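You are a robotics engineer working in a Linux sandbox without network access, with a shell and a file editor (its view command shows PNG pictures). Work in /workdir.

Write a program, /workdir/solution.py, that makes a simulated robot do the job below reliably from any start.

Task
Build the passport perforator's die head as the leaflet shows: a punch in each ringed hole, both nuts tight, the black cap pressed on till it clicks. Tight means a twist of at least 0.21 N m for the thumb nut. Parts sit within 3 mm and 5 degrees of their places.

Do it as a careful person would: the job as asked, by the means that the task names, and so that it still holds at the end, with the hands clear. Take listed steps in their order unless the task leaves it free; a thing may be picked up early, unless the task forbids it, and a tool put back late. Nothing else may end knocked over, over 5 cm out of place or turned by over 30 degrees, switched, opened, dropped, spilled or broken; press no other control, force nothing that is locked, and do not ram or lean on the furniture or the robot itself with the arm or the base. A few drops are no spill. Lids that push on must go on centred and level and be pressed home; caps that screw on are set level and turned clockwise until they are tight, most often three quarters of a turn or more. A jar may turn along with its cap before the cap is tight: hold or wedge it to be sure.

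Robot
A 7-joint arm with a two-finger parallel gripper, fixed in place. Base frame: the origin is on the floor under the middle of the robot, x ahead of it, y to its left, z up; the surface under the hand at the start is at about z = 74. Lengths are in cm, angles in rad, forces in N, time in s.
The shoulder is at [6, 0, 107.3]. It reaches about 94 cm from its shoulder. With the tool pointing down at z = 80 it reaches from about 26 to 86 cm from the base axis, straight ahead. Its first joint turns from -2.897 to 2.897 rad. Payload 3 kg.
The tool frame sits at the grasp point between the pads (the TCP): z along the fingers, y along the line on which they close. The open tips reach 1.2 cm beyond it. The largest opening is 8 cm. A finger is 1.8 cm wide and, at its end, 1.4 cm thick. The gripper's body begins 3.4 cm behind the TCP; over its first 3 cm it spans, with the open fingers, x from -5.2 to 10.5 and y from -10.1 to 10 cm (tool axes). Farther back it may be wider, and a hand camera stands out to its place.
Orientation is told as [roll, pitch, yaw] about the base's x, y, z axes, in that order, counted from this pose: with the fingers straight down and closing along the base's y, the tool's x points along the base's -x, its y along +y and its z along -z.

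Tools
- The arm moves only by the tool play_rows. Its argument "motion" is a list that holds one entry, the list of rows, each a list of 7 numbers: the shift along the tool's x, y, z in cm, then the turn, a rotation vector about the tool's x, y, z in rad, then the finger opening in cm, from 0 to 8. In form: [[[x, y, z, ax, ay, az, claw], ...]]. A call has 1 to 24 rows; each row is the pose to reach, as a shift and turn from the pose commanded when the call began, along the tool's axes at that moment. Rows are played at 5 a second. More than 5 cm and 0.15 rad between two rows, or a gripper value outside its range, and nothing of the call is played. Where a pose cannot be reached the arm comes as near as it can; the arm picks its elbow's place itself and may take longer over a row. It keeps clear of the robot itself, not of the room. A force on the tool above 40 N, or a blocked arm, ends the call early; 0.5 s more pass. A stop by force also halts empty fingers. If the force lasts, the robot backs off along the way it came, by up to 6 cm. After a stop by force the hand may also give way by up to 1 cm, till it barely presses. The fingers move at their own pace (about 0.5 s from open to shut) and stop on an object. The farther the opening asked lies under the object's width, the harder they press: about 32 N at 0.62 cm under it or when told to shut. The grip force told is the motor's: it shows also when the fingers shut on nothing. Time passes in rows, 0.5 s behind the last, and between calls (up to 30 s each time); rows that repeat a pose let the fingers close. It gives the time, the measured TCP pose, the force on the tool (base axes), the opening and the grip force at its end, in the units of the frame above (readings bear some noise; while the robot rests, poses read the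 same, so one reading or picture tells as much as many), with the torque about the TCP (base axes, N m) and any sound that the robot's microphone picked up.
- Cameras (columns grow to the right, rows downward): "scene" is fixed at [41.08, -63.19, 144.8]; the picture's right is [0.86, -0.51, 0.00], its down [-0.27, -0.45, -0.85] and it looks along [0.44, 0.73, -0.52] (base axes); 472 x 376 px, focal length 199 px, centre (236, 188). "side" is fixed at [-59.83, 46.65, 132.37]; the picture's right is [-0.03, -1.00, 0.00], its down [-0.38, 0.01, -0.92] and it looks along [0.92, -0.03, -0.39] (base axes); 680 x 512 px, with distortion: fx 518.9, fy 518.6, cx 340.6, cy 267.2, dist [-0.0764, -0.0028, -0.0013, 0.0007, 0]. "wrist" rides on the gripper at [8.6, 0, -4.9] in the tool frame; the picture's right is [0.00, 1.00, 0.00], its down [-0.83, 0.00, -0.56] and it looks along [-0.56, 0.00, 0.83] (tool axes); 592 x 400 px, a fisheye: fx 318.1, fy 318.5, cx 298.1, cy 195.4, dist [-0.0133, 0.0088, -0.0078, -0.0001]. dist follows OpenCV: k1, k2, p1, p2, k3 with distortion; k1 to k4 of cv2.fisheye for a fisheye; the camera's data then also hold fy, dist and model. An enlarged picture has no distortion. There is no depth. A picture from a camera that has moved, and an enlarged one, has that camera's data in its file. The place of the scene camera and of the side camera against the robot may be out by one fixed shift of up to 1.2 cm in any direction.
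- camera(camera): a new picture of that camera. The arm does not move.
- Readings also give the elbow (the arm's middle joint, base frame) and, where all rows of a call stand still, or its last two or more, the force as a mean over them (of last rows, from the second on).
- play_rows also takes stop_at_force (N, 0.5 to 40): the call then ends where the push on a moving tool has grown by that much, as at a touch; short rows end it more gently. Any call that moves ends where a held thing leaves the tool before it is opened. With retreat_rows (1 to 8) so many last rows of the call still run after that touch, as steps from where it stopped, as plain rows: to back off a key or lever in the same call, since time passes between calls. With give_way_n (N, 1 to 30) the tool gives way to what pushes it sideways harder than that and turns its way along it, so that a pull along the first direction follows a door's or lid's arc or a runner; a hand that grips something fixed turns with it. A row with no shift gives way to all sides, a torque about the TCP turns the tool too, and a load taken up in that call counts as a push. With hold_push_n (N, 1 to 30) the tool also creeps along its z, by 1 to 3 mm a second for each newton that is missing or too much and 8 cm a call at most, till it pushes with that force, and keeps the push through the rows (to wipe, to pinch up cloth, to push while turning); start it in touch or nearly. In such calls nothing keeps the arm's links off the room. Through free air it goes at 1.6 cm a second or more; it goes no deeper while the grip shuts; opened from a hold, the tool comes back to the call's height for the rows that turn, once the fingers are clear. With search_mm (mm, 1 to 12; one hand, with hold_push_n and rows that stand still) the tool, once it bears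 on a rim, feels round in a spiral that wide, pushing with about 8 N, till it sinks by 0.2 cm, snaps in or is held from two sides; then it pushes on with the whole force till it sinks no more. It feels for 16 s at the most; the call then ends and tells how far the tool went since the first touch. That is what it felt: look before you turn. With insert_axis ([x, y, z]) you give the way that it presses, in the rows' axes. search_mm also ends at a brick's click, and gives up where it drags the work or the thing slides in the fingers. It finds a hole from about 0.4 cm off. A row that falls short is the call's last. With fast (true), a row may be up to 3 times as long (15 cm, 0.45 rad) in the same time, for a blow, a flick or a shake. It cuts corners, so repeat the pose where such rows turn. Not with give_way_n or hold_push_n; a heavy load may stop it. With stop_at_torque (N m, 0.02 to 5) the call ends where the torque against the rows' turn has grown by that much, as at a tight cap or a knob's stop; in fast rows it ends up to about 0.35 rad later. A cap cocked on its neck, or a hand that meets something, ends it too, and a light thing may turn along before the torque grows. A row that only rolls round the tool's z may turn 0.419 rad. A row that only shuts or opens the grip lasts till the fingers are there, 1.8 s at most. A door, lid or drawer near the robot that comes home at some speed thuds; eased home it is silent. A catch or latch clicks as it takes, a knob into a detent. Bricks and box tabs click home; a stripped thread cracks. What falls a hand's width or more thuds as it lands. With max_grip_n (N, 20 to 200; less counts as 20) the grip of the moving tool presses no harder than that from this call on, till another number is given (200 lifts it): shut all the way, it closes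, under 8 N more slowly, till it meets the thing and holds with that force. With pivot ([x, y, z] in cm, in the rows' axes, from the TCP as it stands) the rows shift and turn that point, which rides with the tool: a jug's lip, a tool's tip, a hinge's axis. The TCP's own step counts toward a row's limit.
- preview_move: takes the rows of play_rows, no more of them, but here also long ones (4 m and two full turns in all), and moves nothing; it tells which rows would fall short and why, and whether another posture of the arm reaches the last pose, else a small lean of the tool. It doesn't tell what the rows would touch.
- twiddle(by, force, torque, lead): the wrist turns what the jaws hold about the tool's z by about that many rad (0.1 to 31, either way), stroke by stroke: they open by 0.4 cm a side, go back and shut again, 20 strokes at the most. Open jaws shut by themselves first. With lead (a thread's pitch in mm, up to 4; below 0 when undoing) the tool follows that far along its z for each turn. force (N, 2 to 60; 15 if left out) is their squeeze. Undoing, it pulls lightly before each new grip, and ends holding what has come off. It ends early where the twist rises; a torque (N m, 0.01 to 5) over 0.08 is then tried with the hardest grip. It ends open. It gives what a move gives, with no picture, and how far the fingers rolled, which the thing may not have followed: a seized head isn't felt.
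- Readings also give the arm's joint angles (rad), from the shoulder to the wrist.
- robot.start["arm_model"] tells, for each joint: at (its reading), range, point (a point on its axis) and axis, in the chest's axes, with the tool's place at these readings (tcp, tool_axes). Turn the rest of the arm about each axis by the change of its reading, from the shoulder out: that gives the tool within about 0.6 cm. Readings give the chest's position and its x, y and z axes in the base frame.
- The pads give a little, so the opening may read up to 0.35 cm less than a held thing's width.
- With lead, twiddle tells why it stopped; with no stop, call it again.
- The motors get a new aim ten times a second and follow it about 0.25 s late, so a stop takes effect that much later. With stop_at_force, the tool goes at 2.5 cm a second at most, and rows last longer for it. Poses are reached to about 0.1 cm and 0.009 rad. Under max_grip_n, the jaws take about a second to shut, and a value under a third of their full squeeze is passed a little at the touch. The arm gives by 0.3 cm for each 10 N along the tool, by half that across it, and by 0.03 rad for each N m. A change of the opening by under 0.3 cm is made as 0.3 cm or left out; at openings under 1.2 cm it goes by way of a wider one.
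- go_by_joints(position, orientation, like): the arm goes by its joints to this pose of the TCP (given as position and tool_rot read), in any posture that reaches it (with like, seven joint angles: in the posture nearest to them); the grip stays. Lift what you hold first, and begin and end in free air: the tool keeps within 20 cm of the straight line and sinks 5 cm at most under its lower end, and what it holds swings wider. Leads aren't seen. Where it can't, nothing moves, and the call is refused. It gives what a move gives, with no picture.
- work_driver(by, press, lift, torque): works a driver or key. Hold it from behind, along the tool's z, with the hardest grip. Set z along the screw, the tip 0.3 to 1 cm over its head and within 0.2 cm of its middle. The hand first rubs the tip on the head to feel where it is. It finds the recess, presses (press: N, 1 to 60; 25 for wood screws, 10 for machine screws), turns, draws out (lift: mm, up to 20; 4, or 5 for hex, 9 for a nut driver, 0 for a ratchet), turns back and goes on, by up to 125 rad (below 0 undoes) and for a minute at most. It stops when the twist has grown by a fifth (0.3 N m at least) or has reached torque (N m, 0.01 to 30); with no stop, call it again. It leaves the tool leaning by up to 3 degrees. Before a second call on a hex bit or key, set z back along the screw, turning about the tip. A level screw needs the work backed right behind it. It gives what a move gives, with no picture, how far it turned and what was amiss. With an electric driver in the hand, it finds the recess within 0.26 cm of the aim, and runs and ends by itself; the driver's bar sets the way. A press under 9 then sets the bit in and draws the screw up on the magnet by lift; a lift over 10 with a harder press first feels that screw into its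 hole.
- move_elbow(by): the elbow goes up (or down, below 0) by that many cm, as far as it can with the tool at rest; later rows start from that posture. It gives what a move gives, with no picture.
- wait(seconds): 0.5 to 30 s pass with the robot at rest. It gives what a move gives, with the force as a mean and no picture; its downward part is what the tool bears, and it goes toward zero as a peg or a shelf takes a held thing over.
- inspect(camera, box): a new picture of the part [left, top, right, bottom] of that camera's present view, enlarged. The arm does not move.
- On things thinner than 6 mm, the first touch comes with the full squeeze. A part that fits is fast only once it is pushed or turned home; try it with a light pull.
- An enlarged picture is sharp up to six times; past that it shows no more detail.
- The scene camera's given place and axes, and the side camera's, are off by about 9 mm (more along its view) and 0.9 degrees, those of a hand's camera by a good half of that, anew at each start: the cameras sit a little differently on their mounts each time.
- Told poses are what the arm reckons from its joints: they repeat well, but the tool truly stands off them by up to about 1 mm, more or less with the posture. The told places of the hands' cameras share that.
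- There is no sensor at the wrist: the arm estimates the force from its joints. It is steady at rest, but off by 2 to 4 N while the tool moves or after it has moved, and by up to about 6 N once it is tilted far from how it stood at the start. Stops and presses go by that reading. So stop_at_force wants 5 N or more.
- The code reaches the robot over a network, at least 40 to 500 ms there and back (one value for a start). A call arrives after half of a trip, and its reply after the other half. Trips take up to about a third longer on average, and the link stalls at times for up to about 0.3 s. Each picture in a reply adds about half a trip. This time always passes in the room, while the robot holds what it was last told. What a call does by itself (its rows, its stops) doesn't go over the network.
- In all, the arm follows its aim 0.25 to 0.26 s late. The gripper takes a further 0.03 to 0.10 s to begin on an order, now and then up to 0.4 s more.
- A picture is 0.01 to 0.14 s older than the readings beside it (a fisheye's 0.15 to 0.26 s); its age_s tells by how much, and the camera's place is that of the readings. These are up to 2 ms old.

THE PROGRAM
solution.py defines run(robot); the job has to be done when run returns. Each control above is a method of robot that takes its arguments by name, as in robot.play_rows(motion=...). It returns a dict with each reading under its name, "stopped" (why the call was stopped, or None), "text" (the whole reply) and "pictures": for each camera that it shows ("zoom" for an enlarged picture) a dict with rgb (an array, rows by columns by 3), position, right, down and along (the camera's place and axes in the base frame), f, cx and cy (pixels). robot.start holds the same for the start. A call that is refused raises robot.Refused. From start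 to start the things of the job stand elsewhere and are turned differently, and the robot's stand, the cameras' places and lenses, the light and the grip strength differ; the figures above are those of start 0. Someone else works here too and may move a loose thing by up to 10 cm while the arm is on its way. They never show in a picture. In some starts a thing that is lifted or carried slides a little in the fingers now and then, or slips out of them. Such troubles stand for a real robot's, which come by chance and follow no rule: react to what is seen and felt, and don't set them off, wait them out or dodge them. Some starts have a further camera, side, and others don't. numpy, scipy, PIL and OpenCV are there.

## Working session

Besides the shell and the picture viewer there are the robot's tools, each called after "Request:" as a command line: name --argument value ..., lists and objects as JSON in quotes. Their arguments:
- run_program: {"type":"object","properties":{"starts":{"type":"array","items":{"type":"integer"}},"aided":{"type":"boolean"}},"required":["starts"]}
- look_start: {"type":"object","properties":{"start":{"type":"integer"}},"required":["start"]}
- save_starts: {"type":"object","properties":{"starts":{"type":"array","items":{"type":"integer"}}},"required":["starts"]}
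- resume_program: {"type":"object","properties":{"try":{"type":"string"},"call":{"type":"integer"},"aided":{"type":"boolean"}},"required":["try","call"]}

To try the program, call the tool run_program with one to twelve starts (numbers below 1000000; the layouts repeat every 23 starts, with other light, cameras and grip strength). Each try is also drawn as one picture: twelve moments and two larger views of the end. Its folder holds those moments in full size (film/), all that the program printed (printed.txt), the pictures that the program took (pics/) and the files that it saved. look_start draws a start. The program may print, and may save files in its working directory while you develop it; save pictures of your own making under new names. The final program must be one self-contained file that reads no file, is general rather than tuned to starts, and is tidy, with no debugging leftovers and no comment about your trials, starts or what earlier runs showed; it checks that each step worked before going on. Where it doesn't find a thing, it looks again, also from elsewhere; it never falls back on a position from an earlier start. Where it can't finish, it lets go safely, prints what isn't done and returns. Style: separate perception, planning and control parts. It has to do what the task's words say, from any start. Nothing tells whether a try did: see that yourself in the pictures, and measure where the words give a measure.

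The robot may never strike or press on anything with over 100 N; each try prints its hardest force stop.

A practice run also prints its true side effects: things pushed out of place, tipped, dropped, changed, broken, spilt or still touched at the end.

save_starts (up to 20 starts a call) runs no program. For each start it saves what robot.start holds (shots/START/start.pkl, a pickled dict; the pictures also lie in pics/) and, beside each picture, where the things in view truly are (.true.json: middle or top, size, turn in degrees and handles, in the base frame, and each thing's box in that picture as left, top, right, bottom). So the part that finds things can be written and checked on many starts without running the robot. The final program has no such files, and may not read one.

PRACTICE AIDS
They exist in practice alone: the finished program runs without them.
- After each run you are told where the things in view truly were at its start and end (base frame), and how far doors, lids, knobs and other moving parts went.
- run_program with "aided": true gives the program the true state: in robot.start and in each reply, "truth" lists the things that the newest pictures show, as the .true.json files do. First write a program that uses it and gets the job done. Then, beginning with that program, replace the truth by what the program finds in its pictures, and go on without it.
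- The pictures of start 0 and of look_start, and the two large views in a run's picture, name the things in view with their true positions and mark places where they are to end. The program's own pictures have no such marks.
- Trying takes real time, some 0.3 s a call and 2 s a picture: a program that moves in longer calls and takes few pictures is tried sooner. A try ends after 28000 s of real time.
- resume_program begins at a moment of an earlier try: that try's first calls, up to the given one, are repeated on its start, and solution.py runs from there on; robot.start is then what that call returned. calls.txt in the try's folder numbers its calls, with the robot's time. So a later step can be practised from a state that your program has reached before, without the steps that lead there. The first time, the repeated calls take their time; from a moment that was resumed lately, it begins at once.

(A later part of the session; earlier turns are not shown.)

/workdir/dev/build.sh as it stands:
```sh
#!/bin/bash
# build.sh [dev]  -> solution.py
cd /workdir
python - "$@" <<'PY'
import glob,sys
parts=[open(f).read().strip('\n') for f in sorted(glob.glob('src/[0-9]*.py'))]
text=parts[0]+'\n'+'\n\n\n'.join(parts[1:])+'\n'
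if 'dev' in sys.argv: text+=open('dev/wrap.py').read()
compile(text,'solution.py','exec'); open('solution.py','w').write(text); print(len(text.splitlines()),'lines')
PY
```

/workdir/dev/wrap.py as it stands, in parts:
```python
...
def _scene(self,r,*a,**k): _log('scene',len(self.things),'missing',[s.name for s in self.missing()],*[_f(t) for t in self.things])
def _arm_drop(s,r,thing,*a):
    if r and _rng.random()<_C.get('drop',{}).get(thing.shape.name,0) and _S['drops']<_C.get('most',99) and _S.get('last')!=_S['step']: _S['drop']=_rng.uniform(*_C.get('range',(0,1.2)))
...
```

```bash
cd /workdir; cat src/55_plan.py src/60_arm.py
```

```text
ROUND_GRIPS = {SPRING: [(1.9, 2.0), (0.6, 2.0)], PUNCH: [(3.3, 1.3)], NUT: [(1.05, 2.8)], CAP: [(1.05, 2.8)],
               BACKING_PLATE: [(1.15, 1.6)]}
FINGER_ROOM = 1.0
LEAST_DOWN = 0.3


@dataclass
class Grasp:
    """A hand pose at a part, and the part's width there; in a rough grasp the part may turn between the pads."""
    tool: Pose
    width: float
    rough: bool = False

    def fits(self, gap):
        """Whether fingers that have shut to this gap hold the part."""
        return (0.25 if self.rough else self.width - 0.4) < gap < self.width + 0.3


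@dataclass
class Load:
    """A part in the hand; the grip is its pose in the tool's frame, and misses count how often it didn't go home."""
    thing: Thing
    grip: Pose
    width: float
    misses: int = 0


@dataclass
class Placing:
    """A pose for the load, and how far over it the fingers have to let go."""
    goal: Pose
    drop: float


def cheapest(options, further_cost):
    """Of (cost, option) pairs, the best with the further cost added, and its whole cost."""
    best, least = None, np.inf
    for cost, option in sorted(options, key=lambda pair: pair[0]):
        if cost >= least - 0.15:
            break
        cost += further_cost(option)
        if cost < least:
            best, least = option, cost
    return best, least


def slant_cost(axes):
    """A cost for a hand that doesn't point down, the more so with the camera low."""
    if axes[2, 2] > -LEAST_DOWN or axes[2, 0] < -0.65:
        return np.inf
    return np.arccos(min(1, -axes[2, 2])) * 2.2 + 1.2 * max(0, -axes[2, 0]) + 2 * abs(axes[2, 1])


def round_grasps(thing):
    """Grasps across a round part or shank, with their costs."""
    first = np.arctan2(thing.pose.R[2, 1], thing.pose.R[2, 0])
    standing = abs(thing.pose.R[2, 2]) > 0.9
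    rolls = (0, -0.15, 0.15) if standing and thing.shape in (SPRING, NUT, CAP) else (0,)
    for yaw, pitch, roll in itertools.product(first + np.arange(24) * np.pi / 12, np.arange(48) * np.pi / 24, rolls):
        axes = hand_axes(yaw, pitch, roll)
        world = thing.pose.R @ axes
        if slant_cost(world) == np.inf or abs(world[2, 1]) > 0.45:
            continue
        asides = (0, 0.45 * np.sign(world[2, 0])) if abs(world[2, 0]) > 0.2 else (0,)
        for (height, width), depth, aside in itertools.product(ROUND_GRIPS[thing.shape], (0.4, 0.6, 0.8, 1.05), asides):
            cost = slant_cost(world) + 8 * abs(roll) + depth + 2 * abs(aside)
            yield cost, Grasp(thing.pose @ Pose(height * UP - axes @ (-aside, 0, depth), axes), width)


def rough_grasps(thing):
    """Grasps from any side, to take a small part out from between others, with their costs."""
    cloud, axis = thing.cloud(), thing.pose.R[:, 2]
    first = np.arctan2(axis[1], axis[0])
    for skew, pitch in itertools.product(np.arange(24) * np.pi / 12, np.arange(-0.6, 0.61, 0.2)):
        axes, ahead = hand_axes(first + skew, pitch), hand_axes(first + skew)[:, 0]
        lowest = cloud[:, 2].min() + 1.2 * np.cos(pitch) + 0.9 * abs(np.sin(pitch))
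        for aside, lift in itertools.product(np.arange(-1.6, 1.61, 0.4), (0.08, 0.3, 0.6)):
            tool = Pose((*(thing.middle + aside * ahead - 0.7 * axes[:, 2])[:2], lowest + lift), axes)
            x, y, z = tool.inverse()(cloud).T
            between, pinched = y[abs(x) < 1.0], y[(abs(x) < 0.75) & (z < 1.0)]
            if len(pinched) > 0.08 * len(y) and np.ptp(pinched) > 0.8 * np.ptp(between):
                cost = 9 + slant_cost(axes) - 3 * len(pinched) / len(y) + 1.5 * abs(np.sin(2 * skew)) * np.hypot(*axis[:2])
                yield cost, Grasp(tool.shifted(axes[:, 1] * (between.min() + between.max()) / 2), np.ptp(between), rough=True)


def flat_grasps(thing):
    """Grasps across a plate's width, with their costs; the hand may be more upright than the plate."""
    thickness = thing.shape.solids[0].high[2]
    slant = np.arcsin(thing.pose.R[2, 1])
    rolls = np.linspace(0, -slant, int(abs(slant) / 0.045) + 1)
    for end, pitch, roll in itertools.product((0, np.pi), np.arange(-0.75, 0.76, 0.15), rolls):
        axes = turn((roll, 0, 0)) @ hand_axes(end, pitch)
        tips = 1.2 * np.cos(pitch) + 0.9 * abs(np.sin(pitch)) - PLATE_WIDTH / 2 * abs(np.sin(roll))
        for along, bite in itertools.product(np.arange(-6.5, 6.6, 0.5), {thickness - 0.13, 0.47, 0.36, 0.27}):
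            cost = 1.5 * abs(pitch) + 4 * abs(roll) + 0.12 * along ** 2 + 0.6 / bite
            yield cost, Grasp(thing.pose @ Pose((along, 0, thickness - bite + tips), axes), PLATE_WIDTH)


def face_grasps(thing):
    """Grasps by the faces of a plate that stands on a long edge, with their costs."""
    thickness, upper = thing.shape.solids[0].high[2], np.sign(thing.pose.R[2, 1])
    for end, pitch, roll in itertools.product((0, np.pi), (-0.3, 0, 0.3), np.arange(-0.45, 0.46, 0.15)):
        axes = turn((roll - upper * np.pi / 2, 0, 0)) @ hand_axes(end, pitch)
        for along, depth in itertools.product(range(-6, 7), (-0.3, 0.2, 0.7)):
            cost = slant_cost(thing.pose.R @ axes) + 4 * abs(roll) + 0.12 * along ** 2 + 3 - depth
            yield cost, Grasp(thing.pose @ Pose((along, upper * (PLATE_WIDTH / 2 - depth), thickness / 2), axes), thickness)


def grasps(thing, rough=False):
    """All grasps of a part, with their costs; the rough ones only if asked for."""
    families = [round_grasps] * (thing.shape in ROUND_GRIPS) + ([rough_grasps] * rough if thing.shape.round else [flat_grasps, face_grasps])
    return [(cost, grasp) for family in families for cost, grasp in family(thing) if grasp.tool.R[2, 2] < -LEAST_DOWN]


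def squeezed(grip, shape):
    """The grip once the pads have squared and centred the part."""
    axis = grip.R[:, 2]
    squared = unit(axis * ([0, 1, 0] if abs(axis[1]) > 0.7 else [1, 0, 1]))
    grip = Pose(R=turn(np.cross(axis, squared))) @ grip
    return grip.shifted([0, -grip(UP * shape.height / 2)[1], 0])


def box_gaps(boxes, points):
    """The distance of each point (a column) from the nearest box."""
    squares = [(np.maximum(np.maximum(box.low[:, None] - points, points - box.high[:, None]), 0) ** 2).sum(0) for box in boxes]
    return np.sqrt(np.min(squares, axis=0))


class Planner:
    """Finds hand poses and paths that the arm reaches and that keep clear of the given things."""

    HOVER = 6.0
    BODY = [box.grown(0.25) for box in HAND_BOXES]
    SHUT_FINGER = finger_boxes(0)[1::2]
    CORNERS = np.vstack([box.corners() for box in BODY])

    def __init__(self, kinematics, things, start):
        self.kinematics, self.things, self.start = kinematics, things, start
        clouds = [thing.pose(LEAFLET.solids[0].grown(0.4).surface(1.2)) if thing.shape is LEAFLET else thing.cloud() for thing in things]
        self.points = np.ascontiguousarray(np.vstack(clouds).T)
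        self.tree = cKDTree(self.points.T)

    def clearance(self, tool, gap, enough):
        """The least room between the hand and any thing, as far as it is less than enough."""
        x, y, z = local = tool.R.T @ (self.points - tool.p[:, None])
        np.abs(y, out=y)
        by_body = (z < enough - 3.1) & (y < enough + 10.7) & (x > -5.8 - enough) & (x < enough + 11.7)
        by_fingers = (z < enough + 1.2) & (y < enough + gap / 2 + 2.8) & (abs(x) < enough + 1.1)
        return min(box_gaps(self.BODY, local[:, by_body]).min(initial=enough),
                   box_gaps(self.SHUT_FINGER, local[:, by_fingers] - [[0], [gap / 2], [0]]).min(initial=enough))

    def load_clearance(self, tool, load, enough):
        local = (tool @ load.grip).inverse()(self.points.T)
        near = local[abs(local).max(1) < load.thing.shape.radius + load.thing.shape.height + enough]
        return min(solid.distance(near).min(initial=enough) for solid in load.thing.shape.solids)

    def room(self, tool, gap, load, enough=2.2):
        """The least room round the hand and its load, if it has one."""
        return min(self.clearance(tool, gap, enough), self.load_clearance(tool, load, enough) if load else enough)

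    def height(self, tool, gap, load=None):
        """How far the hand, with its load if given, is over the table."""
        x, y, z = abs(tool.R[2])
        lowest = min((self.CORNERS @ tool.R[2]).min(), -0.9 * x - (gap / 2 + 1.45) * y - 1.2 * z)
        if load:
            lowest = min(lowest, (load.grip(load.thing.shape.cloud) @ tool.R[2]).min())
        return tool.p[2] + lowest - TABLE

    def strain(self, tool):
        """A cost for the arm's posture; infinite where it doesn't reach or the forearm comes near anything."""
        joints = self.kinematics.solve(tool)
        if joints is None:
            return np.inf
        forearm = np.linspace(*self.kinematics.forward(joints)[1][[3, 5]], 6)
        if forearm[:, 2].min() < TABLE + 9 or self.tree.query(forearm, distance_upper_bound=7.8)[0].min() < np.inf:
            return np.inf
        return 0.8 * ramp(joints[3], 0.95, self.kinematics.ELBOW_BEND) + 0.5 * ramp(abs(joints[[2, 4]]).max(), 0.5, 2.0)

    def travel(self, tool):
        return 0.06 * abs(self.kinematics.spin(tool) - self.kinematics.spin(self.start))

    def descent_cost(self, tool, gap, rise):
        """A cost for coming straight down to a pose; infinite where that can't be done."""
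        height = self.height(tool, gap)
        if height < 0.04 or (room := self.clearance(tool, gap, 0.8)) < 0.06:
            return np.inf
        room = min(room, *(self.clearance(tool.raised(lift), gap, 0.8) for lift in (1.2, rise / 2, rise)))
        if room < 0.06 or (strain := self.strain(tool)) == np.inf:
            return np.inf
        return 0.25 / room - 0.25 / 0.8 + 2 * ramp(height, 0.11, 0.04) + strain + self.strain(tool.raised(rise)) / 2

    def grasp(self, thing, use_cost, failed=(), rough=False):
        """The best grasp, or None, and its cost; use_cost rates a load for what follows, and failed hand poses count against it."""
        options = [(cost + self.travel(grasp.tool) + sum(grasp.tool.distance(pose) + 3 * grasp.tool.angle(pose) < 1.5 for pose in failed), grasp)
                   for cost, grasp in grasps(thing, rough)]
        uses = {}

        def further_cost(grasp):
            grip = grasp.tool.inverse() @ thing.pose
            gap = grasp.width + FINGER_ROOM
            kind = tuple(np.round([*grip.p, *grip.R[:, 2], 0 if thing.shape.round else grip.R[0, 0]], 2))
            if uses.get(kind) == np.inf or (cost := self.descent_cost(grasp.tool, gap, self.HOVER)) == np.inf:
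                return np.inf
            if kind not in uses:
                passed = np.vstack([grip(thing.shape.cloud) - lift * grasp.tool.R[2] for lift in (0, 0.7, 1.4)])
                fits = box_gaps(finger_boxes(gap)[:2] + self.BODY[:4], passed.T).min() > 0.12
                uses[kind] = use_cost(Load(thing, grip, grasp.width)) if fits else np.inf
            return cost + uses[kind]

        return cheapest(options, further_cost)

    def placing(self, load, goals, entry, most_drop):
        """The best way to bring the load straight down to one of the goals, or None, and its cost."""
        back = load.grip.inverse()
        costs = [(slant_cost(goal.R @ back.R) + self.travel(goal @ back), goal) for goal in goals]
        options = [(cost + 0.5 * drop, Placing(goal, drop)) for cost, goal in costs for drop in np.arange(0, most_drop + 0.01, 0.15)]
        return cheapest(options, lambda placing: self.descent_cost((placing.goal @ back).raised(placing.drop),
                                                                   load.width + FINGER_ROOM, entry - placing.drop + 2.5))

    def stowings(self, load, spots):
        """Ways to set the load down on the spots, the most upright first: each with its tilt and the pose in which it then rests."""
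        shape = load.thing.shape
        extras = (0,) if shape is PUNCH else (0, 0.22) if shape.round else (0, 0.25, 1.15)
        for rest, extra in itertools.product([0, *RESTING_TILTS.get(shape, [])], extras):
            yaws = np.arange(0, 2 * np.pi, np.pi / 4 if shape.round else np.pi) if rest + extra else [0]
            for spot, yaw in itertools.product(spots, yaws):
                placing, _ = self.placing(load, alike(spot @ resting(shape, rest + extra, yaw), shape, 24), 3.5, 0.6)
                if placing:
                    yield rest + extra, placing, spot @ resting(shape, rest, yaw)

    def slides(self, plate, table):
        """Shifts that bring a plate to where it lies flat and can be grasped, with their costs; small things may be pushed aside."""
        flat = Thing(plate.shape, Pose.level(*plate.middle[:2], TABLE, plate.pose.yaw))
        handiest = [grasp.tool for _, grasp in sorted(flat_grasps(flat), key=lambda option: option[0])[:80:2]]
        for heading in flat.pose.yaw + np.arange(16) * np.pi / 8:
            met = set()
            for length in np.arange(1.0, 14.1):
                shift = length * turn(heading * UP)[:, 0]
                met |= {thing for thing in self.things if thing.reached(plate.pose(plate.shape.core) + shift, 0.15)}
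                if not all(thing.shape.round for thing in met) or table.inset(flat.cloud() + shift) < 0:
                    break
                if not any(thing.reached(flat.cloud() + shift, -0.2) for thing in self.things if thing not in met) and any(
                        self.descent_cost(tool.shifted(shift), PLATE_WIDTH + 2 * FINGER_ROOM, self.HOVER) < np.inf for tool in handiest):
                    yield 0.2 * length + 2 * len(met), shift
                    break

    def dragging(self, plate, table):
        """The best way to drag a plate free with the shut fingers on it, or None: their pose and the shift."""
        cloud = plate.cloud()
        top = cloud[np.linalg.norm((cloud - plate.middle)[:, :2], axis=1) < 1.3][:, 2].max()
        touches = [Pose((*plate.middle[:2], top), hand_axes(plate.pose.yaw + yaw, pitch)) @ Pose(-1.3 * UP)
                   for yaw in np.arange(8) * np.pi / 4 for pitch in (0, -0.25, 0.25, -0.5, 0.5)]
        options = [(cost + slant_cost(tool.R), (tool, shift)) for cost, shift in self.slides(plate, table) for tool in touches]

        def further_cost(option):
            tool, shift = option
            sunken = shift + (TABLE + plate.shape.height - top) * UP
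            return sum(self.descent_cost(tool.shifted(way), 0, self.HOVER) for way in (0, shift / 2, sunken)) / 3

        return cheapest(options, further_cost)[0]

    def route(self, end, gap, load=None):
        """Poses from the start to the end, over or round everything; or None."""
        first, last = self.kinematics.polar(self.start), self.kinematics.polar(end)
        lowest = max(pose.p[2] + 5.0 - self.height(pose, gap, load) for pose in (self.start, end))
        level, widest = max(first[2], last[2], lowest), max(first[0], last[0])

        def passable(pose):
            needed = min(2.2, *(0.8 * end_room + 0.25 * pose.distance(near) for near, end_room in ends))
            return self.room(pose, gap, load) >= needed and self.height(pose, gap, load) > 0.5

        ends = [(pose, min(self.room(pose, gap, load), 1.0) - 0.1) for pose in (self.start, end)]
        for rise, pull, righted in sorted(itertools.product((0, 2, 5, 9, 15, 24), (0, 6, 13, 21, 30), (0, 7)), key=sum):
            vias = [self.kinematics.from_polar(max(min(radius, widest - pull), 38 + righted), bearing, level + rise, spin, *slant[:0 if righted else 2])
                    for radius, bearing, _, spin, *slant in (first, last)]
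            stops = [self.start, *vias, end]
            path = [pose for a, b in zip(stops, stops[1:]) for pose in self.kinematics.sweep(a, b) + [b]
                    if a.distance(b) + a.angle(b) > 0.01] or [end]
            if all(map(passable, path)) and all(self.strain(pose) < np.inf for pose in vias + path[1::3]):
                return path
        return None

    def headroom(self, joints, goal, gap, load):
        """How far the hand has to go up before the arm may change from one posture to another; None if that doesn't help."""
        path = [self.kinematics.forward(between)[0] for between in np.linspace(joints, goal, 8)]
        for lift in (0, 3, 6, 10, 15):
            if all(self.room(pose.raised(lift), gap, load) > 1.8 and self.height(pose.raised(lift), gap, load) > 1.8 for pose in path):
                return lift
        return None

    def viewpoints(self, centre, distance, gap):
        """Hand poses from which the camera sees a place from several sides."""
        poses = []
        for spin, lean in ((-3.0, 0.15), (-1.5, 0.4), (0.0, 0.45), (1.4, 0.35)):
            axes = hand_axes(self.kinematics.bearing(centre) - spin, CAMERA_SLANT - lean)
            pose = Pose(centre - axes @ (CAMERA_PLACE + distance * CAMERA_AHEAD), axes)
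            inward = unit((self.kinematics.points[0] - centre) * [1, 1, 0])
            nearby = (pose.shifted(inward * pull + UP * rise) for pull, rise in ((0, 0), (-8, 0), (7, 3), (14, 6), (21, 9)))
            poses += itertools.islice((p for p in nearby if self.strain(p) < 0.8 and self.clearance(p, gap, 2.0) > 1.9), 1)
        return poses if self.kinematics.spin(self.start) < -0.8 else poses[::-1]

    def free_spots(self, shape, table, near):
        """Level poses on the table with room round them for a part and the fingers, the handiest first."""
        outline = shape.bounds.grown(2.5).surface(1.5)
        outline = outline[outline[:, 2] == outline[:, 2].min()]
        taken = cKDTree(self.points[:2].T)
        bearings = self.kinematics.bearing(near) + np.arange(-1.2, 1.21, 0.06)
        yaws = (0,) if shape.round else np.arange(4) * np.pi / 4
        spots = [Pose.level(*self.kinematics.from_polar(radius, bearing, 0, 0).p[:2], TABLE, bearing + yaw)
                 for radius in range(42, 75, 4) for bearing in bearings for yaw in yaws]
        spots.sort(key=lambda spot: np.linalg.norm(spot.p - near))
        return (spot for spot in spots if table.inset(spot(outline)) > 0 and taken.query(spot(outline)[:, :2])[0].min() > 1.2)
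# =====================================================================================
# Control
# =====================================================================================


class Mishap(Exception):
    """A step didn't work; it may be tried again after a look round the place, if one is given."""

    def __init__(self, reason, place=None):
        super().__init__(reason)
        self.place = place


class Arm:
    """Moves the hand through poses given in the base frame."""

    ROWS_PER_CALL = 24

    def __init__(self, robot):
        self.robot, self.claw, self.sounds, self.load = robot, 8.0, [], None
        self.read(robot.start)
        self.aim = self.pose

    def read(self, reply):
        self.pose = Pose(reply["position"], Rotation.from_euler("xyz", reply["tool_rot"]).as_matrix() @ FINGERS_DOWN)
        self.gap, self.joints, self.stopped = reply["finger_gap"], reply["joint angles"], reply.get("stopped")
        self.short = "out of reach" in reply.get("text", "")
        self.sounds += [line for line in reply.get("text", "").splitlines() if line.startswith("heard")]

    def lost_load(self):
        return self.load is not None and (self.gap < self.load.width / 2 or "left the tool" in (self.stopped or ""))

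    def play(self, path, claw=None, **options):
        """Goes through the poses; False if the arm was stopped or fell short."""
        self.claw = self.claw if claw is None else claw
        for first in range(0, len(path), self.ROWS_PER_CALL):
            poses = path[first:first + self.ROWS_PER_CALL]
            steps = [self.aim.inverse() @ pose for pose in poses]
            rows = [np.r_[step.p, turn_vector(step.R), self.claw].tolist() for step in steps]
            self.read(self.robot.play_rows(motion=[rows], **options))
            if self.stopped or self.short:
                self.aim = self.pose
                if self.lost_load():
                    raise Mishap(f"the {self.load.thing.shape.name} slipped out of the fingers")
                return False
            self.aim = poses[-1]
        self.aim = self.aim.toward(self.pose, 0.5)
        return True

    def swing(self, pose, joints):
        """Goes by the joints to a pose in free air, in the given posture; False if there is no way."""
        angles = Rotation.from_matrix(pose.R @ FINGERS_DOWN).as_euler("xyz")
        try:
            self.read(self.robot.go_by_joints(position=pose.p.tolist(), orientation=angles.tolist(), like=joints.tolist()))
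        except self.robot.Refused:
            return False
        self.aim = self.pose
        if self.stopped:
            raise Mishap(f"the arm was stopped ({self.stopped})")
        return True

    def move(self, pose, claw=None):
        """Goes straight to a pose in free air and comes to rest there."""
        if not self.play(straight(self.aim, pose) + [pose], claw):
            raise Mishap(f"the arm was stopped ({self.stopped or 'out of reach'})")

    def feel(self, pose, step=0.4, force=7.0):
        """Goes straight toward a pose, slowly at last, till it is there or touches something; tells how far short it is."""
        near = pose.toward(self.aim, min(1, 0.45 / (pose.distance(self.aim) + 1e-6)))
        self.play(straight(self.aim, near, step) + straight(near, pose, min(step, 0.12)), stop_at_force=force)
        return self.pose.distance(pose)

    def descend(self, pose, step=0.4):
        """Feels down to a pose; False if something is in the way. As the force reading wavers, a touch has to come twice."""
        if self.feel(pose, step) < 0.3:
            return True
        self.move(self.aim.raised(0.4))
        return self.feel(pose, step) < 0.3

    def line_up(self, pose):
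        """Comes down the last bit to a pose, as exactly as the joints allow."""
        self.move(pose.raised(0.5))
        for height in (0.25, 0.1, 0.0):
            if height < 0.25 and np.linalg.norm((self.pose.p - pose.p)[:2]) < 0.04 and self.pose.angle(pose) < 0.007:
                break
            self.move(pose.raised(height))

    def wiggle(self, reach):
        """Circles ever wider under a light push, to slip off a rim."""
        start = self.aim
        path = [start.nudged(np.array([reach * s * np.cos(16 * s), reach * s * np.sin(16 * s), -0.15, 0, 0, 0.01 * np.sin(25 * s)]))
                for s in np.linspace(0.05, 1, 20)]
        self.play(path + [start.raised(-0.15)], stop_at_force=25)

    def wipe(self, shift, push):
        """Presses on what is under the fingers and goes along by the shift."""
        self.play([self.aim] * 3 + straight(self.aim, self.aim.shifted(shift), 0.25), hold_push_n=push)
        self.aim = self.pose

    def set_fingers(self, claw):
        self.play([self.aim], claw)

    def twiddle(self, **options):
        self.read(self.robot.twiddle(**options))
        self.aim, self.claw = self.pose, self.gap


class Eye:
    """Takes views with the wrist camera."""

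    def __init__(self, robot, arm):
        self.robot, self.arm = robot, arm
        self.mount = Mount(arm.pose, robot.camera(camera="wrist")["pictures"]["wrist"])

    def situation(self):
        return self.arm.pose, self.arm.gap, self.mount, self.arm.load

    def view(self):
        return View(self.robot.camera(camera="wrist")["pictures"]["wrist"], *self.situation())

    def close_up(self, centre, radius):
        """An enlarged view of a place."""
        lens = self.mount.lens
        local = (self.arm.pose @ self.mount.pose).inverse()(centre)
        half = np.clip(radius / np.linalg.norm(local) * lens.focal[0], 50, 190)
        middle = np.clip(lens.pixels(local), half, lens.size - half)
        box = [int(side) for side in (*(middle - half), *(middle + half))]
        picture = self.robot.inspect(camera="wrist", box=box)["pictures"]["zoom"]
        return View(picture, *self.situation())
```

```bash
cd /workdir; cat src/45_scene.py; cat dev/sum.sh dev/tr.sh; cat dev/rec.py
```

```text
def find_leaflet(spots, views):
    """The leaflet, from the spots of its print, which lie in one leaning plane; or None."""
    spots = spots[(spots[:, 2] > TABLE + 2) & (spots[:, 2] < TABLE + 27) & (np.hypot(*spots[:, :2].T) < 135)]
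    setback = (spots[:, 2] - TABLE) * np.tan(LEAFLET_LEAN)
    on_face, facing = np.zeros(len(spots), bool), 0.0
    for yaw in np.arange(0, 2 * np.pi, 0.01):
        depths = spots @ turn(yaw * UP)[:, 1] - setback
        close = abs(depths[:, None] - depths[::3]) < 0.5
        if close.size and close.sum(0).max() > on_face.sum():
            on_face, facing = close[:, close.sum(0).argmax()], yaw
    if on_face.sum() < 15:
        return None
    axes = turn(facing * UP)
    along, depths, _ = (spots[on_face] @ axes).T
    origin = axes @ (np.mean(np.percentile(along, (2, 98))), np.median(depths - setback[on_face]), TABLE)
    rough = Pose(origin, axes @ turn((-LEAFLET_LEAN, 0, 0)))
    return Thing(LEAFLET, Matcher(LEAFLET, views, axes=axes).fit(rough, (2.0, 0.3, 0, 0, 0, 0.015))[0])


RESTING_TILTS = {SPRING: [np.pi / 2], PUNCH: [np.pi / 2 - 0.12], NUT: [np.pi / 2, np.pi], CAP: [np.pi / 2, np.pi]}
PROPPED = np.array([0.25, 0.25, 0.25, 0.16, 0.16, 0.1])
TUMBLED = np.array([0.9, 0.9, 0.9, 0.1, 0.1, 0.1])
LEAST_RATING = 0.27


def resting(shape, tilt, yaw):
    """The pose of a shape tipped over by the tilt, with its middle over the origin and its lowest point level with it."""
    axes = turn(yaw * UP) @ turn((tilt, 0, 0))
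    x, y, _ = axes[:, 2] * shape.height / 2
    return Pose((-x, -y, -(shape.cloud @ axes[2]).min()), axes)


def upright_postures(shape):
    """The ways a shape may stand about, each with the edges that then show from above."""
    heights = (0, 0.8, 1.4) if shape in PLATES else (0,)
    yaws = [0] if shape.round else np.arange(0, np.pi, np.pi / 45)
    return [(Pose.level(0, 0, z, yaw), shape.top) for yaw in yaws for z in heights]


def fallen_postures(shape):
    """The ways a shape may lie, in groups of like ones, each with the edges that then show from above."""
    groups = [[resting(shape, tilt, yaw) for yaw in yaws] for tilt in RESTING_TILTS.get(shape, [])
              for yaws in (np.arange(24).reshape(8, 3) * np.pi / 12 if tilt < 2 else [[0]])]
    return [[(pose, [shape.outline(pose.inverse()(100 * UP))]) for pose in group] for group in groups]


def tumbled(shape, views, low, high):
    """Rough poses of a plate that may lie anyhow: rolled round the line along which its colour shows from all sides."""
    spots = np.random.default_rng(0).uniform((*low, TABLE), (*high, TABLE + POST_TOP + 1), (1000, 500, 3))
    maps = [np.dstack([shape.paint(view.rgb * view.mount.balance), np.ones(view.rgb.shape[:2])]).astype(np.float32)
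            * view.uncovered()[..., None] for view in views]
    found, seen = sum(sample(image, view.pixels(spots)) for image, view in zip(maps, views)).transpose(2, 0, 1)
    suit = found / (seen + 1)
    body = spots[suit > max(0.3, 0.7 * suit.max())]
    if len(body) < 10:
        return []
    body = body[np.linalg.norm(body - np.median(body, axis=0), axis=1) < 12]
    along = np.linalg.eigh(np.cov(body.T))[1][:, -1]
    middle = body.mean(0) + along * np.percentile((body - body.mean(0)) @ along, (3, 97)).mean()
    across = unit(np.cross(UP, along))
    frame = Pose(middle, np.c_[along, across, np.cross(along, across)])
    return [frame @ Pose(R=turn((roll, 0, 0))) @ Pose((0, -np.sign(roll) * aside, -0.3))
            for roll in np.linspace(-1.65, 1.65, 12) for aside in (0, 2.5)]


def usual_doubt(shape, pose):
    """How a thing of this shape may be off a rough pose in which it rests."""
    if shape in PLATES:
        return np.array([0.4, 0.4, 0.5, 0.12, 0.12, 0.05])
    if not shape.round:
        return np.array([0.3, 0.3, 0, 0, 0, 0.03])
    flat = min(abs(pose.tilt - tilt) for tilt in [0, *RESTING_TILTS[shape]]) < 1e-3
    return np.array([0.15, 0.15, 0, 0, 0, 0.1 * (abs(pose.R[2, 2]) < 0.98)]) if flat else PROPPED / 2


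def fallen_fit(matcher, rough):
    """The pose near a rough one that the views bear out best, and its support; the part may lie propped up."""
    pose, support = matcher.fit(rough, usual_doubt(matcher.shape, rough))
    if support > 0.12:
        propped, gain = matcher.fit(pose, PROPPED if matcher.shape.round else 1.8 * usual_doubt(matcher.shape, rough))
        pose, support = (propped, gain - 0.06) if gain > support + 0.06 else (pose, support)
    return pose, support


def sunk(thing):
    """Whether a thing would have to reach into the table."""
    return thing.cloud()[:, 2].min() < TABLE - (0.3 if thing.shape.round else 0.6)


def overlap(thing, other):
    """Whether two things would have to share their space."""
    points = other.pose.inverse()(thing.pose(thing.shape.core))
    inside = np.any([solid.distance(points) == 0 for solid in other.shape.solids], axis=0)
    return inside.mean() > 0.25 or np.linalg.norm(thing.middle - other.middle) < 0.9


class TableTop:
    """Where the table top is: what has its colour, and what that encloses."""

    def __init__(self, overview):
        like = (np.ptp(np.log((overview.colour + 8) / np.add(TABLE_COLOUR, 8)), axis=-1) < 0.16) & (overview.colour[..., 0] > 150)
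        like = cv2.morphologyEx(like.astype(np.uint8), cv2.MORPH_OPEN, np.ones((21, 21), np.uint8))
        _, areas, sizes, _ = cv2.connectedComponentsWithStats(like)
        sizes = sizes[1:, cv2.CC_STAT_AREA]
        rows, columns = np.nonzero(np.isin(areas, 1 + np.flatnonzero(sizes > 0.08 * sizes.max())))
        hull = ConvexHull(overview.origin + np.c_[columns, rows] * overview.CELL)
        spread = np.vstack([hull.points[hull.vertices], hull.points[::47]])
        self.cloud = np.c_[spread, np.full(len(spread), TABLE)]
        self.outline, self.low, self.high = hull.equations, hull.min_bound - 4, hull.max_bound + 4

    def inset(self, points):
        """How far the outermost of the points is inside the table's edge."""
        return -(points[..., :2] @ self.outline[:, :2].T + self.outline[:, 2]).max()


class Scene:
    """The things on the table as last seen; the stack is the shoe and the parts seated on it."""

    SEARCH_ORDER = (SHOE, BLOCK, HOLDER, BACKING_PLATE, DIE_PLATE, SPRING, CAP, REST, NUT, PUNCH)

    def __init__(self):
        self.things, self.seated, self.held, self.table = [], [], [], None

    def all(self, shape):
        return [thing for thing in self.things if thing.shape is shape]

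    def loose(self, shape):
        return [thing for thing in self.all(shape) if thing not in self.seated]

    def others(self, *things):
        return [thing for thing in self.things if thing not in things]

    def lacking(self, shape):
        return shape.count - sum(thing.shape is shape for thing in self.things + self.held)

    def missing(self):
        return [shape for shape in self.SEARCH_ORDER if self.lacking(shape)]

    def parts_missing(self):
        return [shape for shape in self.missing() if shape not in (BLOCK, REST)]

    def forget(self, thing):
        self.things = self.others(thing)

    def take(self, thing):
        self.things, self.held = self.others(thing), [thing]

    def put(self, thing):
        self.things, self.held = self.things + [thing], []

    def survey(self, views, low, high):
        """Calibrates the camera on views of the whole table and finds the things in them."""
        mount, self.things = views[0].mount, []
        spots = calibrate(mount, views)
        mount.balance = mount.balance * TABLE_COLOUR / Overview(views[::3], low, high).table_colour()
        self.table = TableTop(Overview(views, low, high))
        low, high = self.table.low, self.table.high
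        self.find(views, Overview(views, low, high), (SHOE, BLOCK, SPRING, CAP))
        if self.things:
            adjust(mount, views, self.things, np.array([0.3, 0.3, 0.3, 0.005, 0.005, 0.005]))
        self.things += filter(None, [find_leaflet(spots, views)])
        self.find(views, Overview(views, low, high, self.all(LEAFLET)), self.missing())
        self.find_anyhow(views, low, high)

    def accept(self, shape, rated):
        """Adds things of a shape that is missing, in the best of the rated poses that are possible."""
        for pose, rating in sorted(rated, key=lambda pair: -pair[1]):
            thing = Thing(shape, pose)
            if rating > LEAST_RATING and self.lacking(shape) and not sunk(thing) and not any(overlap(thing, t) for t in self.things):
                self.things = self.things + [thing]

    def find(self, views, overview, shapes):
        """Adds the missing things of these shapes that stand upright on the table."""
        for shape in shapes:
            self.accept(shape, self.standing(shape, views, overview))

    def find_anyhow(self, views, low, high):
        """Adds the missing things, however they stand or lie."""
        overview = self.missing() and Overview(views, low, high, self.all(LEAFLET))
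        for shape in self.missing() if self.all(SHOE) else ():
            fallen = self.fallen(shape, views, low, high) if shape in self.parts_missing() else []
            self.accept(shape, self.standing(shape, views, overview) + fallen)

    def standing(self, shape, views, overview):
        """Rated poses of a shape upright on the table."""
        matcher = Matcher(shape, views, self.things)
        roughs = overview.candidates(shape, upright_postures(shape), self.lacking(shape) + 4, self.things, self.table)
        fits = [matcher.fit(rough, usual_doubt(shape, rough)) for rough in roughs]
        return [(pose, support * ramp(matcher.paint(pose), -0.25, 0.6)) for pose, support in fits]

    def fallen(self, shape, views, low, high):
        """Rated poses of a part however it lies, from what the known things leave unaccounted for."""
        rests = [view.without(self.things, self.table) for view in views]
        matcher, novel = Matcher(shape, views, self.things), Matcher(shape, rests, self.things)
        roughs = [pose for overview in [Overview(rests, low, high), *(self.perches(rests) if shape.round else ())]
                  for postures in [upright_postures(shape), *fallen_postures(shape)]
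                  for pose in overview.candidates(shape, postures, self.lacking(shape) + 2, self.things, self.table)]
        roughs = sorted(((novel.paint(pose), pose) for pose in roughs + self.niches(shape)), key=lambda pair: -pair[0])
        fits = [fallen_fit(matcher, pose) for paint, pose in roughs[:6 + 6 * self.lacking(shape)] if paint > 0.1]
        if shape in PLATES and all(support < 0.55 for _, support in fits):
            fits += [matcher.fit(rough, TUMBLED) for rough in tumbled(shape, rests, low, high)]
        return [(pose, support * 1.5 * ramp(novel.paint(pose), 0.15, 0.6)) for pose, support in fits]

    def perches(self, views):
        """Overviews of the faces in sight on which a part may have landed."""
        tops = [thing for thing in self.things if not thing.shape.round and thing.shape is not LEAFLET and self.in_sight(thing, views, 0.2)]
        floors = [(thing, thing.pose(UP * thing.shape.solids[0].high[2])[2]) for thing in tops]
        floors += [(thing, floor + 1.0) for thing, floor in floors if thing.shape is HOLDER and thing in self.seated]
        return [Overview(views, thing.cloud().min(0)[:2] - 4, thing.cloud().max(0)[:2] + 4, floor=floor) for thing, floor in floors]

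    def niches(self, shape):
        """The poses of a part that has fallen onto a post or into a hole of the stack."""
        return [seat.pose(base) for seat in NICHES for base in self.stack() if seat.shape is shape and base.shape is seat.base]

    def revise(self, views, centre, radius):
        """Checks the things round a place against new views, and looks there for those that are missing."""
        middle = np.clip(centre[:2], self.table.low, self.table.high)
        low, high = np.maximum(middle - radius - 14, self.table.low), np.minimum(middle + radius + 14, self.table.high)
        if np.linalg.norm((self.stack()[0].pose.p - centre)[:2]) < radius + 5 and not self.track_stack(views):
            self.find_stack(views, low, high)
        for thing in self.near(centre, radius):
            if self.in_sight(thing, views) and not self.track(thing, views, usual_doubt(thing.shape, thing.pose) / 2):
                self.forget(thing)
        self.find_anyhow(views, low, high)

    def find_stack(self, views, low, high):
        """Looks for a stack that was moved, by its uppermost plate."""
        top = [thing for thing in self.stack() if not thing.shape.round][-1]
        others = self.others(*self.stack())
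        overview = Overview(views, low, high, self.all(LEAFLET), top.pose.p[2])
        below = top.pose.inverse() @ self.stack()[0].pose
        roughs = [Pose((*pose.p[:2], top.pose.p[2]), pose.R) @ Pose.level(0, 0, 0, yaw) @ below for yaw in (0, np.pi)
                  for pose in overview.candidates(top.shape, upright_postures(top.shape), 4, others, self.table)]
        matcher = Matcher(Group(self.stack()), views, others)
        for pose, rating in sorted((matcher.fit(rough, usual_doubt(SHOE, rough)) for rough in roughs), key=lambda fit: fit[1]):
            if rating > LEAST_RATING:
                self.move_stack(self.stack()[0], pose)

    def near(self, centre, radius):
        """The things round a place that stand by themselves."""
        return [thing for thing in self.others(*self.stack()) if thing.shape is not LEAFLET
                and np.linalg.norm((thing.middle - centre)[:2]) < radius + thing.shape.radius / 2]

    def in_sight(self, thing, views, share=0.55):
        return any(s.share > share for s in Matcher(thing.shape, views, self.others(thing)).sightings(thing.pose))

    def still_there(self, thing, views):
        """Whether the views show a thing near its place, which is left as it is."""
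        return Matcher(thing.shape, views, self.others(thing)).fit(thing.pose, usual_doubt(thing.shape, thing.pose) / 2)[1] > 0.15

    def locate(self, thing, views, doubt):
        """Where the views show a thing; None if they don't show it near its place."""
        pose, rating = Matcher(thing.shape, views, self.others(thing)).fit(thing.pose, doubt)
        return pose if rating > LEAST_RATING else None

    def track(self, thing, views, doubt):
        """Sets a thing to where the views show it; False if they don't."""
        pose = self.locate(thing, views, doubt)
        thing.pose = pose or thing.pose
        return pose is not None

    def stack(self):
        return self.all(SHOE) + self.seated

    def move_stack(self, base, pose):
        """Sets one part of the stack to a pose and takes the rest along."""
        shift = pose @ base.pose.inverse()
        for thing in self.stack():
            thing.pose = (shift @ thing.pose).squared()

    def track_stack(self, views, base=None):
        """Sets the stack to where the views show it, and then more closely by one of its parts."""
        shoe = self.stack()[0]
        level = Pose.level(*shoe.pose.p[:2], TABLE, shoe.pose.yaw)
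        matcher = Matcher(Group(self.stack()), views, self.others(*self.stack()))
        pose, rating = matcher.fit(level, (0.2, 0.2, 0.07, 0.002, 0.002, 0.015))
        if rating < LEAST_RATING:
            return False
        self.move_stack(shoe, pose)
        if base:
            matcher = Matcher(base.shape, views, self.others(base))
            self.move_stack(base, matcher.refine(base.pose, (0.04, 0.04, 0.03, 0.001, 0.001, 0.003), (0.08, 0.04)))
        return True
#!/bin/bash
# sum.sh prefix [width]: the notable lines of each try
for r in /workdir/runs/$1*; do echo "== $(basename $r) $(tail -n2 $r/printed.txt | cut -c1-110 | tr '\n' ' ')"; grep -E "MISHAP|DROP|revised|truth \[|set_aside|search_table|find_stack" $r/trace.txt | grep -v "on purpose" | sed -e 's/  */ /g' -e 's/\[ /[/g' -e 's/ \]/]/g' -e 's/ | missing \[\]//' -e 's/revised: gone | //' -e 's/^ *\([0-9]*\) [0-9.]* /\1 /' | cut -c1-${2:-170}; done
#!/bin/bash
# tr.sh run from to [width]
cut -c1-${4:-175} /workdir/runs/$1/trace.txt | awk -v a=$2 -v b=$3 '$1>=a && $1<=b' | sed -e 's/  */ /g' -e 's/\[ /[/g' -e 's/ \]/]/g' -e 's/-0\. /0 /g' -e 's/0\. /0 /g' -e 's/-0\.\]/0]/g' -e 's/0\.\]/0]/g' -e 's/\([^0-9]\)0\./\1./g'
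"dev only: records every call of a try (log.pkl, one pickle after the other)"
import pickle, time, cv2, numpy as np
def pack(r):
    r=dict(r); pics={}
    for k,p in (r.get('pictures') or {}).items():
        p=dict(p); p['rgb']=cv2.imencode('.png',np.ascontiguousarray(p['rgb']),[cv2.IMWRITE_PNG_COMPRESSION,1])[1]; pics[k]=p
    r['pictures']=pics; return r
def unpack(r):
    r=dict(r); r['pictures']={k:dict(p,rgb=cv2.imdecode(p['rgb'],1)) for k,p in r.get('pictures',{}).items()}; return r
def load(d,name='log.pkl'):
    out=[]
    with open(d+'/'+name,'rb') as f:
        while True:
            try: out.append(pickle.load(f))
            except (EOFError,pickle.UnpicklingError): return out
class Rec:
    def __init__(s,robot):
        s._r=robot; s.start=robot.start; s.Refused=robot.Refused; s._f=open('log.pkl','wb'); s.truth=robot.start.get('truth'); s.n=0; s.time=0; s._put('start',{},robot.start)
    def _put(s,n,kw,r): pickle.dump((n,kw,pack(r),time.time()),s._f); s._f.flush()
    def __getattr__(s,n):
        f=getattr(s._r,n)
        def call(**kw):
            s.n+=1
            try: r=f(**kw)
            except s.Refused as e: s._put(n,kw,{'refused':str(e)}); raise
            s._put(n,kw,r); s.time=r.get('time',s.time); s.truth=r.get('truth',s.truth); return r
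        return call
```

```bash
cd /workdir; cat > dev/cfg.json <<'E'
{"12":{"resume":"024_start12","call":47,"stop":2},
 "11":{"resume":"024_start11","call":99,"stop":4},
 "7":{"resume":"024_start7","call":130,"stop":7},
 "10":{"resume":"024_start10","call":162,"stop":9}}
E
dev/build.sh dev; sed -n 44,50p runs/024_start12/calls.txt | cut -c1-150; dev/tr.sh 024_start12 36 50 200
```

```text
2257 lines
44 106.4 s play_rows
45 107.7 s play_rows
46 111.8 s play_rows
47 113.3 s play_rows
48 114.6 s play_rows
49 115.7 s play_rows
50 121.2 s play_rows
 37 49.3 scene 20 missing [] die shoe@[39.71 45.75 74.] punch block@[53.04 31.82 74.] spring@[42.82 30.57 74.] spring@[31.9 22.72 74.] cap@[50.13 19.03 74.] leaflet@[42.19 56.57 74.]T
 37 49.3 > fill die plate[0 0 1.8] 
 37 49.3 > pick die plate@[1.67 59.51 74.94]T.15 .
 39 87.4 went [4.07 59.83 82.6]/[-3.1 .08 .12] e [.02 .05 .15] q [-.17 1.93 .02 -1.56]
 40 87.4 chk punch holder .91 d [-.04 -.04 -.02] [0 0 0] err [-.02 -.03 -.06]
 40 87.4 fit die plate .93 d [-.03 -.01 .08] [-.01 0 0] err [.01 -.06 .02]
 40 87.4 > take die plate@[1.64 59.51 75.02]T.15 w5.6 [4.01 59.79 76.54]/[-3.1 .08 .13]
 42 103.4 feel e [-.02 -.03 .03] 
 43 104.7 fingers .0 5.59
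 44 106.4 > sight die plate[0 0 1.8]
 46 111.8 DROP die plate u .99 [35.62 40.66 85.92]/[2.08 0 0]
 47 113.3 MISHAP dropped on purpose
 47 113.3 > recover None
 48 114.6 fingers 1.0 1.0
 49 115.7 > look_round [35.67 40.74 85.95]
```

Request:
resume_program --try "024_start12" --call 47 --aided true

```text
start 12: the program ran to its end; ended at 138 s after 12 calls; force stops 0; side effects: none; picture: runs/025_start12/film.png
truly, at the start (base frame, cm): die shoe middle [39.7, 45.7, 78.5], turned -61.0 degrees; die plate middle [1.6, 59.6, 75.3], turned -177.0 degrees; punch holder middle [10.1, 69.4, 75.9], turned -55.0 degrees; backing plate middle [15.3, 84.2, 75.6], turned -156.0 degrees; die punch middle [25.7, 26.5, 75.9], turned -68.0 degrees; die punch middle [70.4, 37.0, 75.9], turned 76.0 degrees; die punch middle [74.4, 29.5, 75.9], turned 140.0 degrees; die punch middle [18.3, 34.9, 75.9], turned 84.0 degrees; die punch middle [30.0, 37.7, 75.9], turned 152.0 degrees; die punch middle [37.2, 31.1, 75.9], turned -73.0 degrees; die punch middle [22.3, 24.9, 75.9], turned 144.0 degrees; die punch middle [29.4, 28.3, 75.9], turned 106.0 degrees; urethane spring middle [31.9, 22.7, 75.2], turned 9.0 degrees; urethane spring middle [42.8, 30.6, 75.2], turned 161.0 degrees; thumb nut middle [62.1, 33.8, 74.7], turned -60.0 degrees; thumb nut middle [47.0, 14.7, 74.7], turned 75.0 degrees
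truly, at the end (base frame, cm): die shoe middle [39.7, 45.7, 78.5], turned -61.0 degrees; die plate middle [33.9, 42.6, 75.2], turned 119.0 degrees; punch holder middle [10.1, 69.4, 75.9], turned -55.0 degrees; backing plate middle [15.3, 84.3, 75.6], turned -156.0 degrees; die punch middle [25.7, 26.5, 75.9], turned -68.0 degrees; die punch middle [70.4, 37.0, 75.9], turned 76.0 degrees; die punch middle [74.4, 29.5, 75.9], turned 140.0 degrees; die punch middle [18.3, 34.9, 75.9], turned 84.0 degrees; die punch middle [30.0, 37.7, 75.9], turned 152.0 degrees; die punch middle [37.2, 31.1, 75.9], turned -73.0 degrees; die punch middle [22.3, 24.9, 75.9], turned 144.0 degrees; die punch middle [29.4, 28.3, 75.9], turned 106.0 degrees; urethane spring middle [31.9, 22.7, 75.2], turned 9.0 degrees; urethane spring middle [42.8, 30.6, 75.2], turned 161.0 degrees; thumb nut middle [62.1, 33.8, 74.7], turned -60.0 degrees; thumb nut middle [47.0, 14.7, 74.7], turned 75.0 degrees
    ~~~~~~~~~~^^^^^^
  File "solution.py", line 2171, in g
    try: r=f(self,*a,**k)
           ~^^^^^^^^^^^^^
  File "solution.py", line 1976, in fetch
    if self.pick_any(strays, seat) or self.pick_any(parts, seat):
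                                      ~~~~~~~~~~~~~^^^^^^^^^^^^^
  File "solution.py", line 1986, in pick_any
    or any(self.hand.pick(part, self.hand.stowing_cost(part), rough=True) for part in parts))
       ~~~^^^^^^^^^^^^^^^^^^^^^^^^^^^^^^^^^^^^^^^^^^^^^^^^^^^^^^^^^^^^^^^^^^^^^^^^^^^^^^^^^^
  File "solution.py", line 1986, in <genexpr>
    or any(self.hand.pick(part, self.hand.stowing_cost(part), rough=True) for part in parts))
           ~~~~~~~~~~~~~~^^^^^^^^^^^^^^^^^^^^^^^^^^^^^^^^^^^^^^^^^^^^^^^^
  File "solution.py", line 2176, in g
    if post: post(self,r,*a,**k)
             ~~~~^^^^^^^^^^^^^^^
TypeError: _arm_drop() got an unexpected keyword argument 'rough'

calls 12 sim 138 real 25 cpu 10 drops 0 MB 160
```

```bash
cd /workdir; sed -i 's/def _arm_drop(s,r,thing,\*a):/def _arm_drop(s,r,thing,*a,**k):/' dev/wrap.py; dev/build.sh dev
```

```text
2257 lines
```

Request:
resume_program --try "024_start12" --call 47 --aided true

```text
start 12: the program ran to its end; ended at 359 s after 91 calls; force stops 0; side effects: none; picture: runs/026_start12/film.png
truly, at the start (base frame, cm): die shoe middle [39.7, 45.7, 78.5], turned -61.0 degrees; die plate middle [1.6, 59.6, 75.3], turned -177.0 degrees; punch holder middle [10.1, 69.4, 75.9], turned -55.0 degrees; backing plate middle [15.3, 84.2, 75.6], turned -156.0 degrees; die punch middle [25.7, 26.5, 75.9], turned -68.0 degrees; die punch middle [70.4, 37.0, 75.9], turned 76.0 degrees; die punch middle [74.4, 29.5, 75.9], turned 140.0 degrees; die punch middle [18.3, 34.9, 75.9], turned 84.0 degrees; die punch middle [30.0, 37.7, 75.9], turned 152.0 degrees; die punch middle [37.2, 31.1, 75.9], turned -73.0 degrees; die punch middle [22.3, 24.9, 75.9], turned 144.0 degrees; die punch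 middle [29.4, 28.3, 75.9], turned 106.0 degrees; urethane spring middle [31.9, 22.7, 75.2], turned 9.0 degrees; urethane spring middle [42.8, 30.6, 75.2], turned 161.0 degrees; thumb nut middle [62.1, 33.8, 74.7], turned -60.0 degrees; thumb nut middle [47.0, 14.7, 74.7], turned 75.0 degrees
truly, at the end (base frame, cm): die shoe middle [39.7, 45.7, 78.5], turned -61.0 degrees; die plate middle [39.7, 45.8, 76.1], turned -61.0 degrees; punch holder middle [10.1, 69.4, 75.9], turned -55.0 degrees; backing plate middle [15.3, 84.3, 75.6], turned -156.0 degrees; die punch middle [25.7, 26.5, 75.9], turned -68.0 degrees; die punch middle [70.4, 37.0, 75.9], turned 76.0 degrees; die punch middle [74.4, 29.5, 75.9], turned 140.0 degrees; die punch middle [18.3, 34.9, 75.9], turned 84.0 degrees; die punch middle [30.0, 37.7, 75.9], turned 152.0 degrees; die punch middle [37.2, 31.1, 75.9], turned -73.0 degrees; die punch middle [22.3, 24.9, 75.9], turned 144.0 degrees; die punch middle [29.4, 28.3, 75.9], turned 106.0 degrees; urethane spring middle [31.9, 22.7, 75.2], turned 9.0 degrees; urethane spring middle [42.8, 30.6, 75.2], turned 161.0 degrees; thumb nut middle [62.1, 33.8, 74.7], turned -60.0 degrees; thumb nut middle [47.0, 14.7, 74.7], turned 75.0 degrees
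Stopped, as dev stop. Not done: seat a spring (2x), seat a punch holder (1x), seat a punch (8x), seat a backing plate (1x), seat a thumb nut (2x), run down a thumb nut (2x), tighten a thumb nut (2x), seat a cap (1x), press the cap home (1x)
calls 91 sim 359 real 250 cpu 25 drops 0 MB 170
```

```bash
cd /workdir; dev/tr.sh 026_start12 0 100 150 | grep -v -E " (went|chk|lined|fingers|stack) " | head -50
```

```text
 1 .0 > recover None
 3 116.2 > look_round [35.67 40.72 85.95]
 12 137.7 fit punch block .90 d [.01 .06 0] [0 0 0] err 
 12 137.7 fit spring .91 d [.02 .04 0] [0 0 0] err [.04 0 .05]
 12 137.7 fit punch .56 d [.02 .01 0] [0 0 0] err [-.03 -.01 0]
 12 137.7 fit punch .51 d [.03 .02 0] [0 0 0] err [0 .05 0]
 12 137.7 fit punch .55 d [.01 .01 0] [0 0 0] err [.01 .04 0]
 12 137.7 revised: gone | new die plate@[33.98 42.75 74.81]T.33 err [-.01 .1 -.11] | missing []
 12 137.7 > fill die plate[0 0 1.8] 
 12 137.7 > pick die plate@[33.98 42.75 74.81]T.33 .
 12 137.7 > pick die plate@[33.98 42.75 74.81]T.33 .
 12 137.7 > drag_free die plate@[33.98 42.75 74.81]T.33
 15 159.4 feel e [.04 .02 1.08] stopped in row 3: the force on the tool changed by
 15 159.4 > wipe [-7.82 6.24 0] 14
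 17 170.0 wiped [26.36 49.04 75.89]/[.5 0 0] None
 18 171.7 > look_round [26.07 48.94 75.09]
 26 189.6 fit punch .54 d [-.03 .01 0] [0 0 0] err [-.03 .05 0]
 26 189.6 fit punch .60 d [-.06 0 0] [0 0 0] err [-.09 -.06 0]
 26 189.6 fit die plate .09 d [-.37 .46 -.49] [-.01 .05 .02] err [6.74 -5.23 .31]
 26 189.6 revised: gone die plate@[33.98 42.75 74.81]T.33 | new die plate@[26.81 48.45 73.9] err [.01 .05 -.1] | missing []
 26 189.6 > pick die plate@[26.81 48.45 73.9] .
 26 189.6 MISHAP there is no free way
 26 189.6 > recover None
 27 199.6 > fill die plate[0 0 1.8] 
 27 199.6 > pick die plate@[26.81 48.45 73.9] .
 30 207.0 fit die plate .94 d [-.01 -.05 .09] [0 0 0] err [0 0 -.01]
 30 207.0 > take die plate@[26.79 48.4 73.99] w5.6 [25.82 50.15 75.44]/[2.08 .15 0]
 32 214.3 feel e [-.01 .02 .04] 
 34 217.2 > sight die plate[0 0 1.8]
 36 219.7 load die plate .70 d [.01 -.05 .01] [0 0 0] err [.04 -.01 .05]
 36 219.7 load die plate .70 d [-.01 -.06 .01] [0 0 0] err [.04 -.01 .05]
 36 219.7 load die plate .70 d [.01 -.05 .01] [0 0 0] err [.04 -.01 .05]
 36 219.7 = drop 1.50 [39.7 45.76 75.74]/[0 0 2.07] grip [1.79 .02 1.72]/[0 -.15 0]
 36 219.7 > insert die plate[0 0 1.8] drop 1.50 [39.7 45.76 75.74]/[0 0 2.07]
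 43 235.0 feel e [-.03 .06 .62] stopped in row 3: the force on the tool changed by
 43 235.0 > wiggle .18
 45 241.8 feel e [-.04 -.05 .62] stopped in row 4: the force on the tool changed by
 45 241.8 > wiggle .18
 47 248.7 feel e [.03 .02 .6] stopped in row 4: the force on the tool changed by
 47 248.7 > wiggle .35
 49 255.7 feel e [0 -.01 .59] stopped in row 5: the force on the tool changed by
 49 255.7 MISHAP the die plate doesn't go home
 49 255.7 > recover None
 50 257.1 > fill die plate[0 0 1.8] 
 50 257.1 > sight die plate[0 0 1.8]
 52 259.2 load die plate .69 d [-.01 -.04 -.01] [0 0 0] err [-.04 -.04 .03]
 52 259.2 load die plate .69 d [.01 -.03 -.01] [0 0 0] err [-.04 -.04 .03]
 52 259.2 load die plate .69 d [-.01 -.03 -.01] [0 0 0] err [-.04 -.04 .03]
 52 259.2 = drop 1.50 [39.68 45.78 75.76]/[0 0 2.07] grip [1.82 .02 1.74]/[0 -.15 0]
 52 259.2 > insert die plate[0 0 1.8] drop 1.50 [39.68 45.78 75.76]/[0 0 2.07]
```

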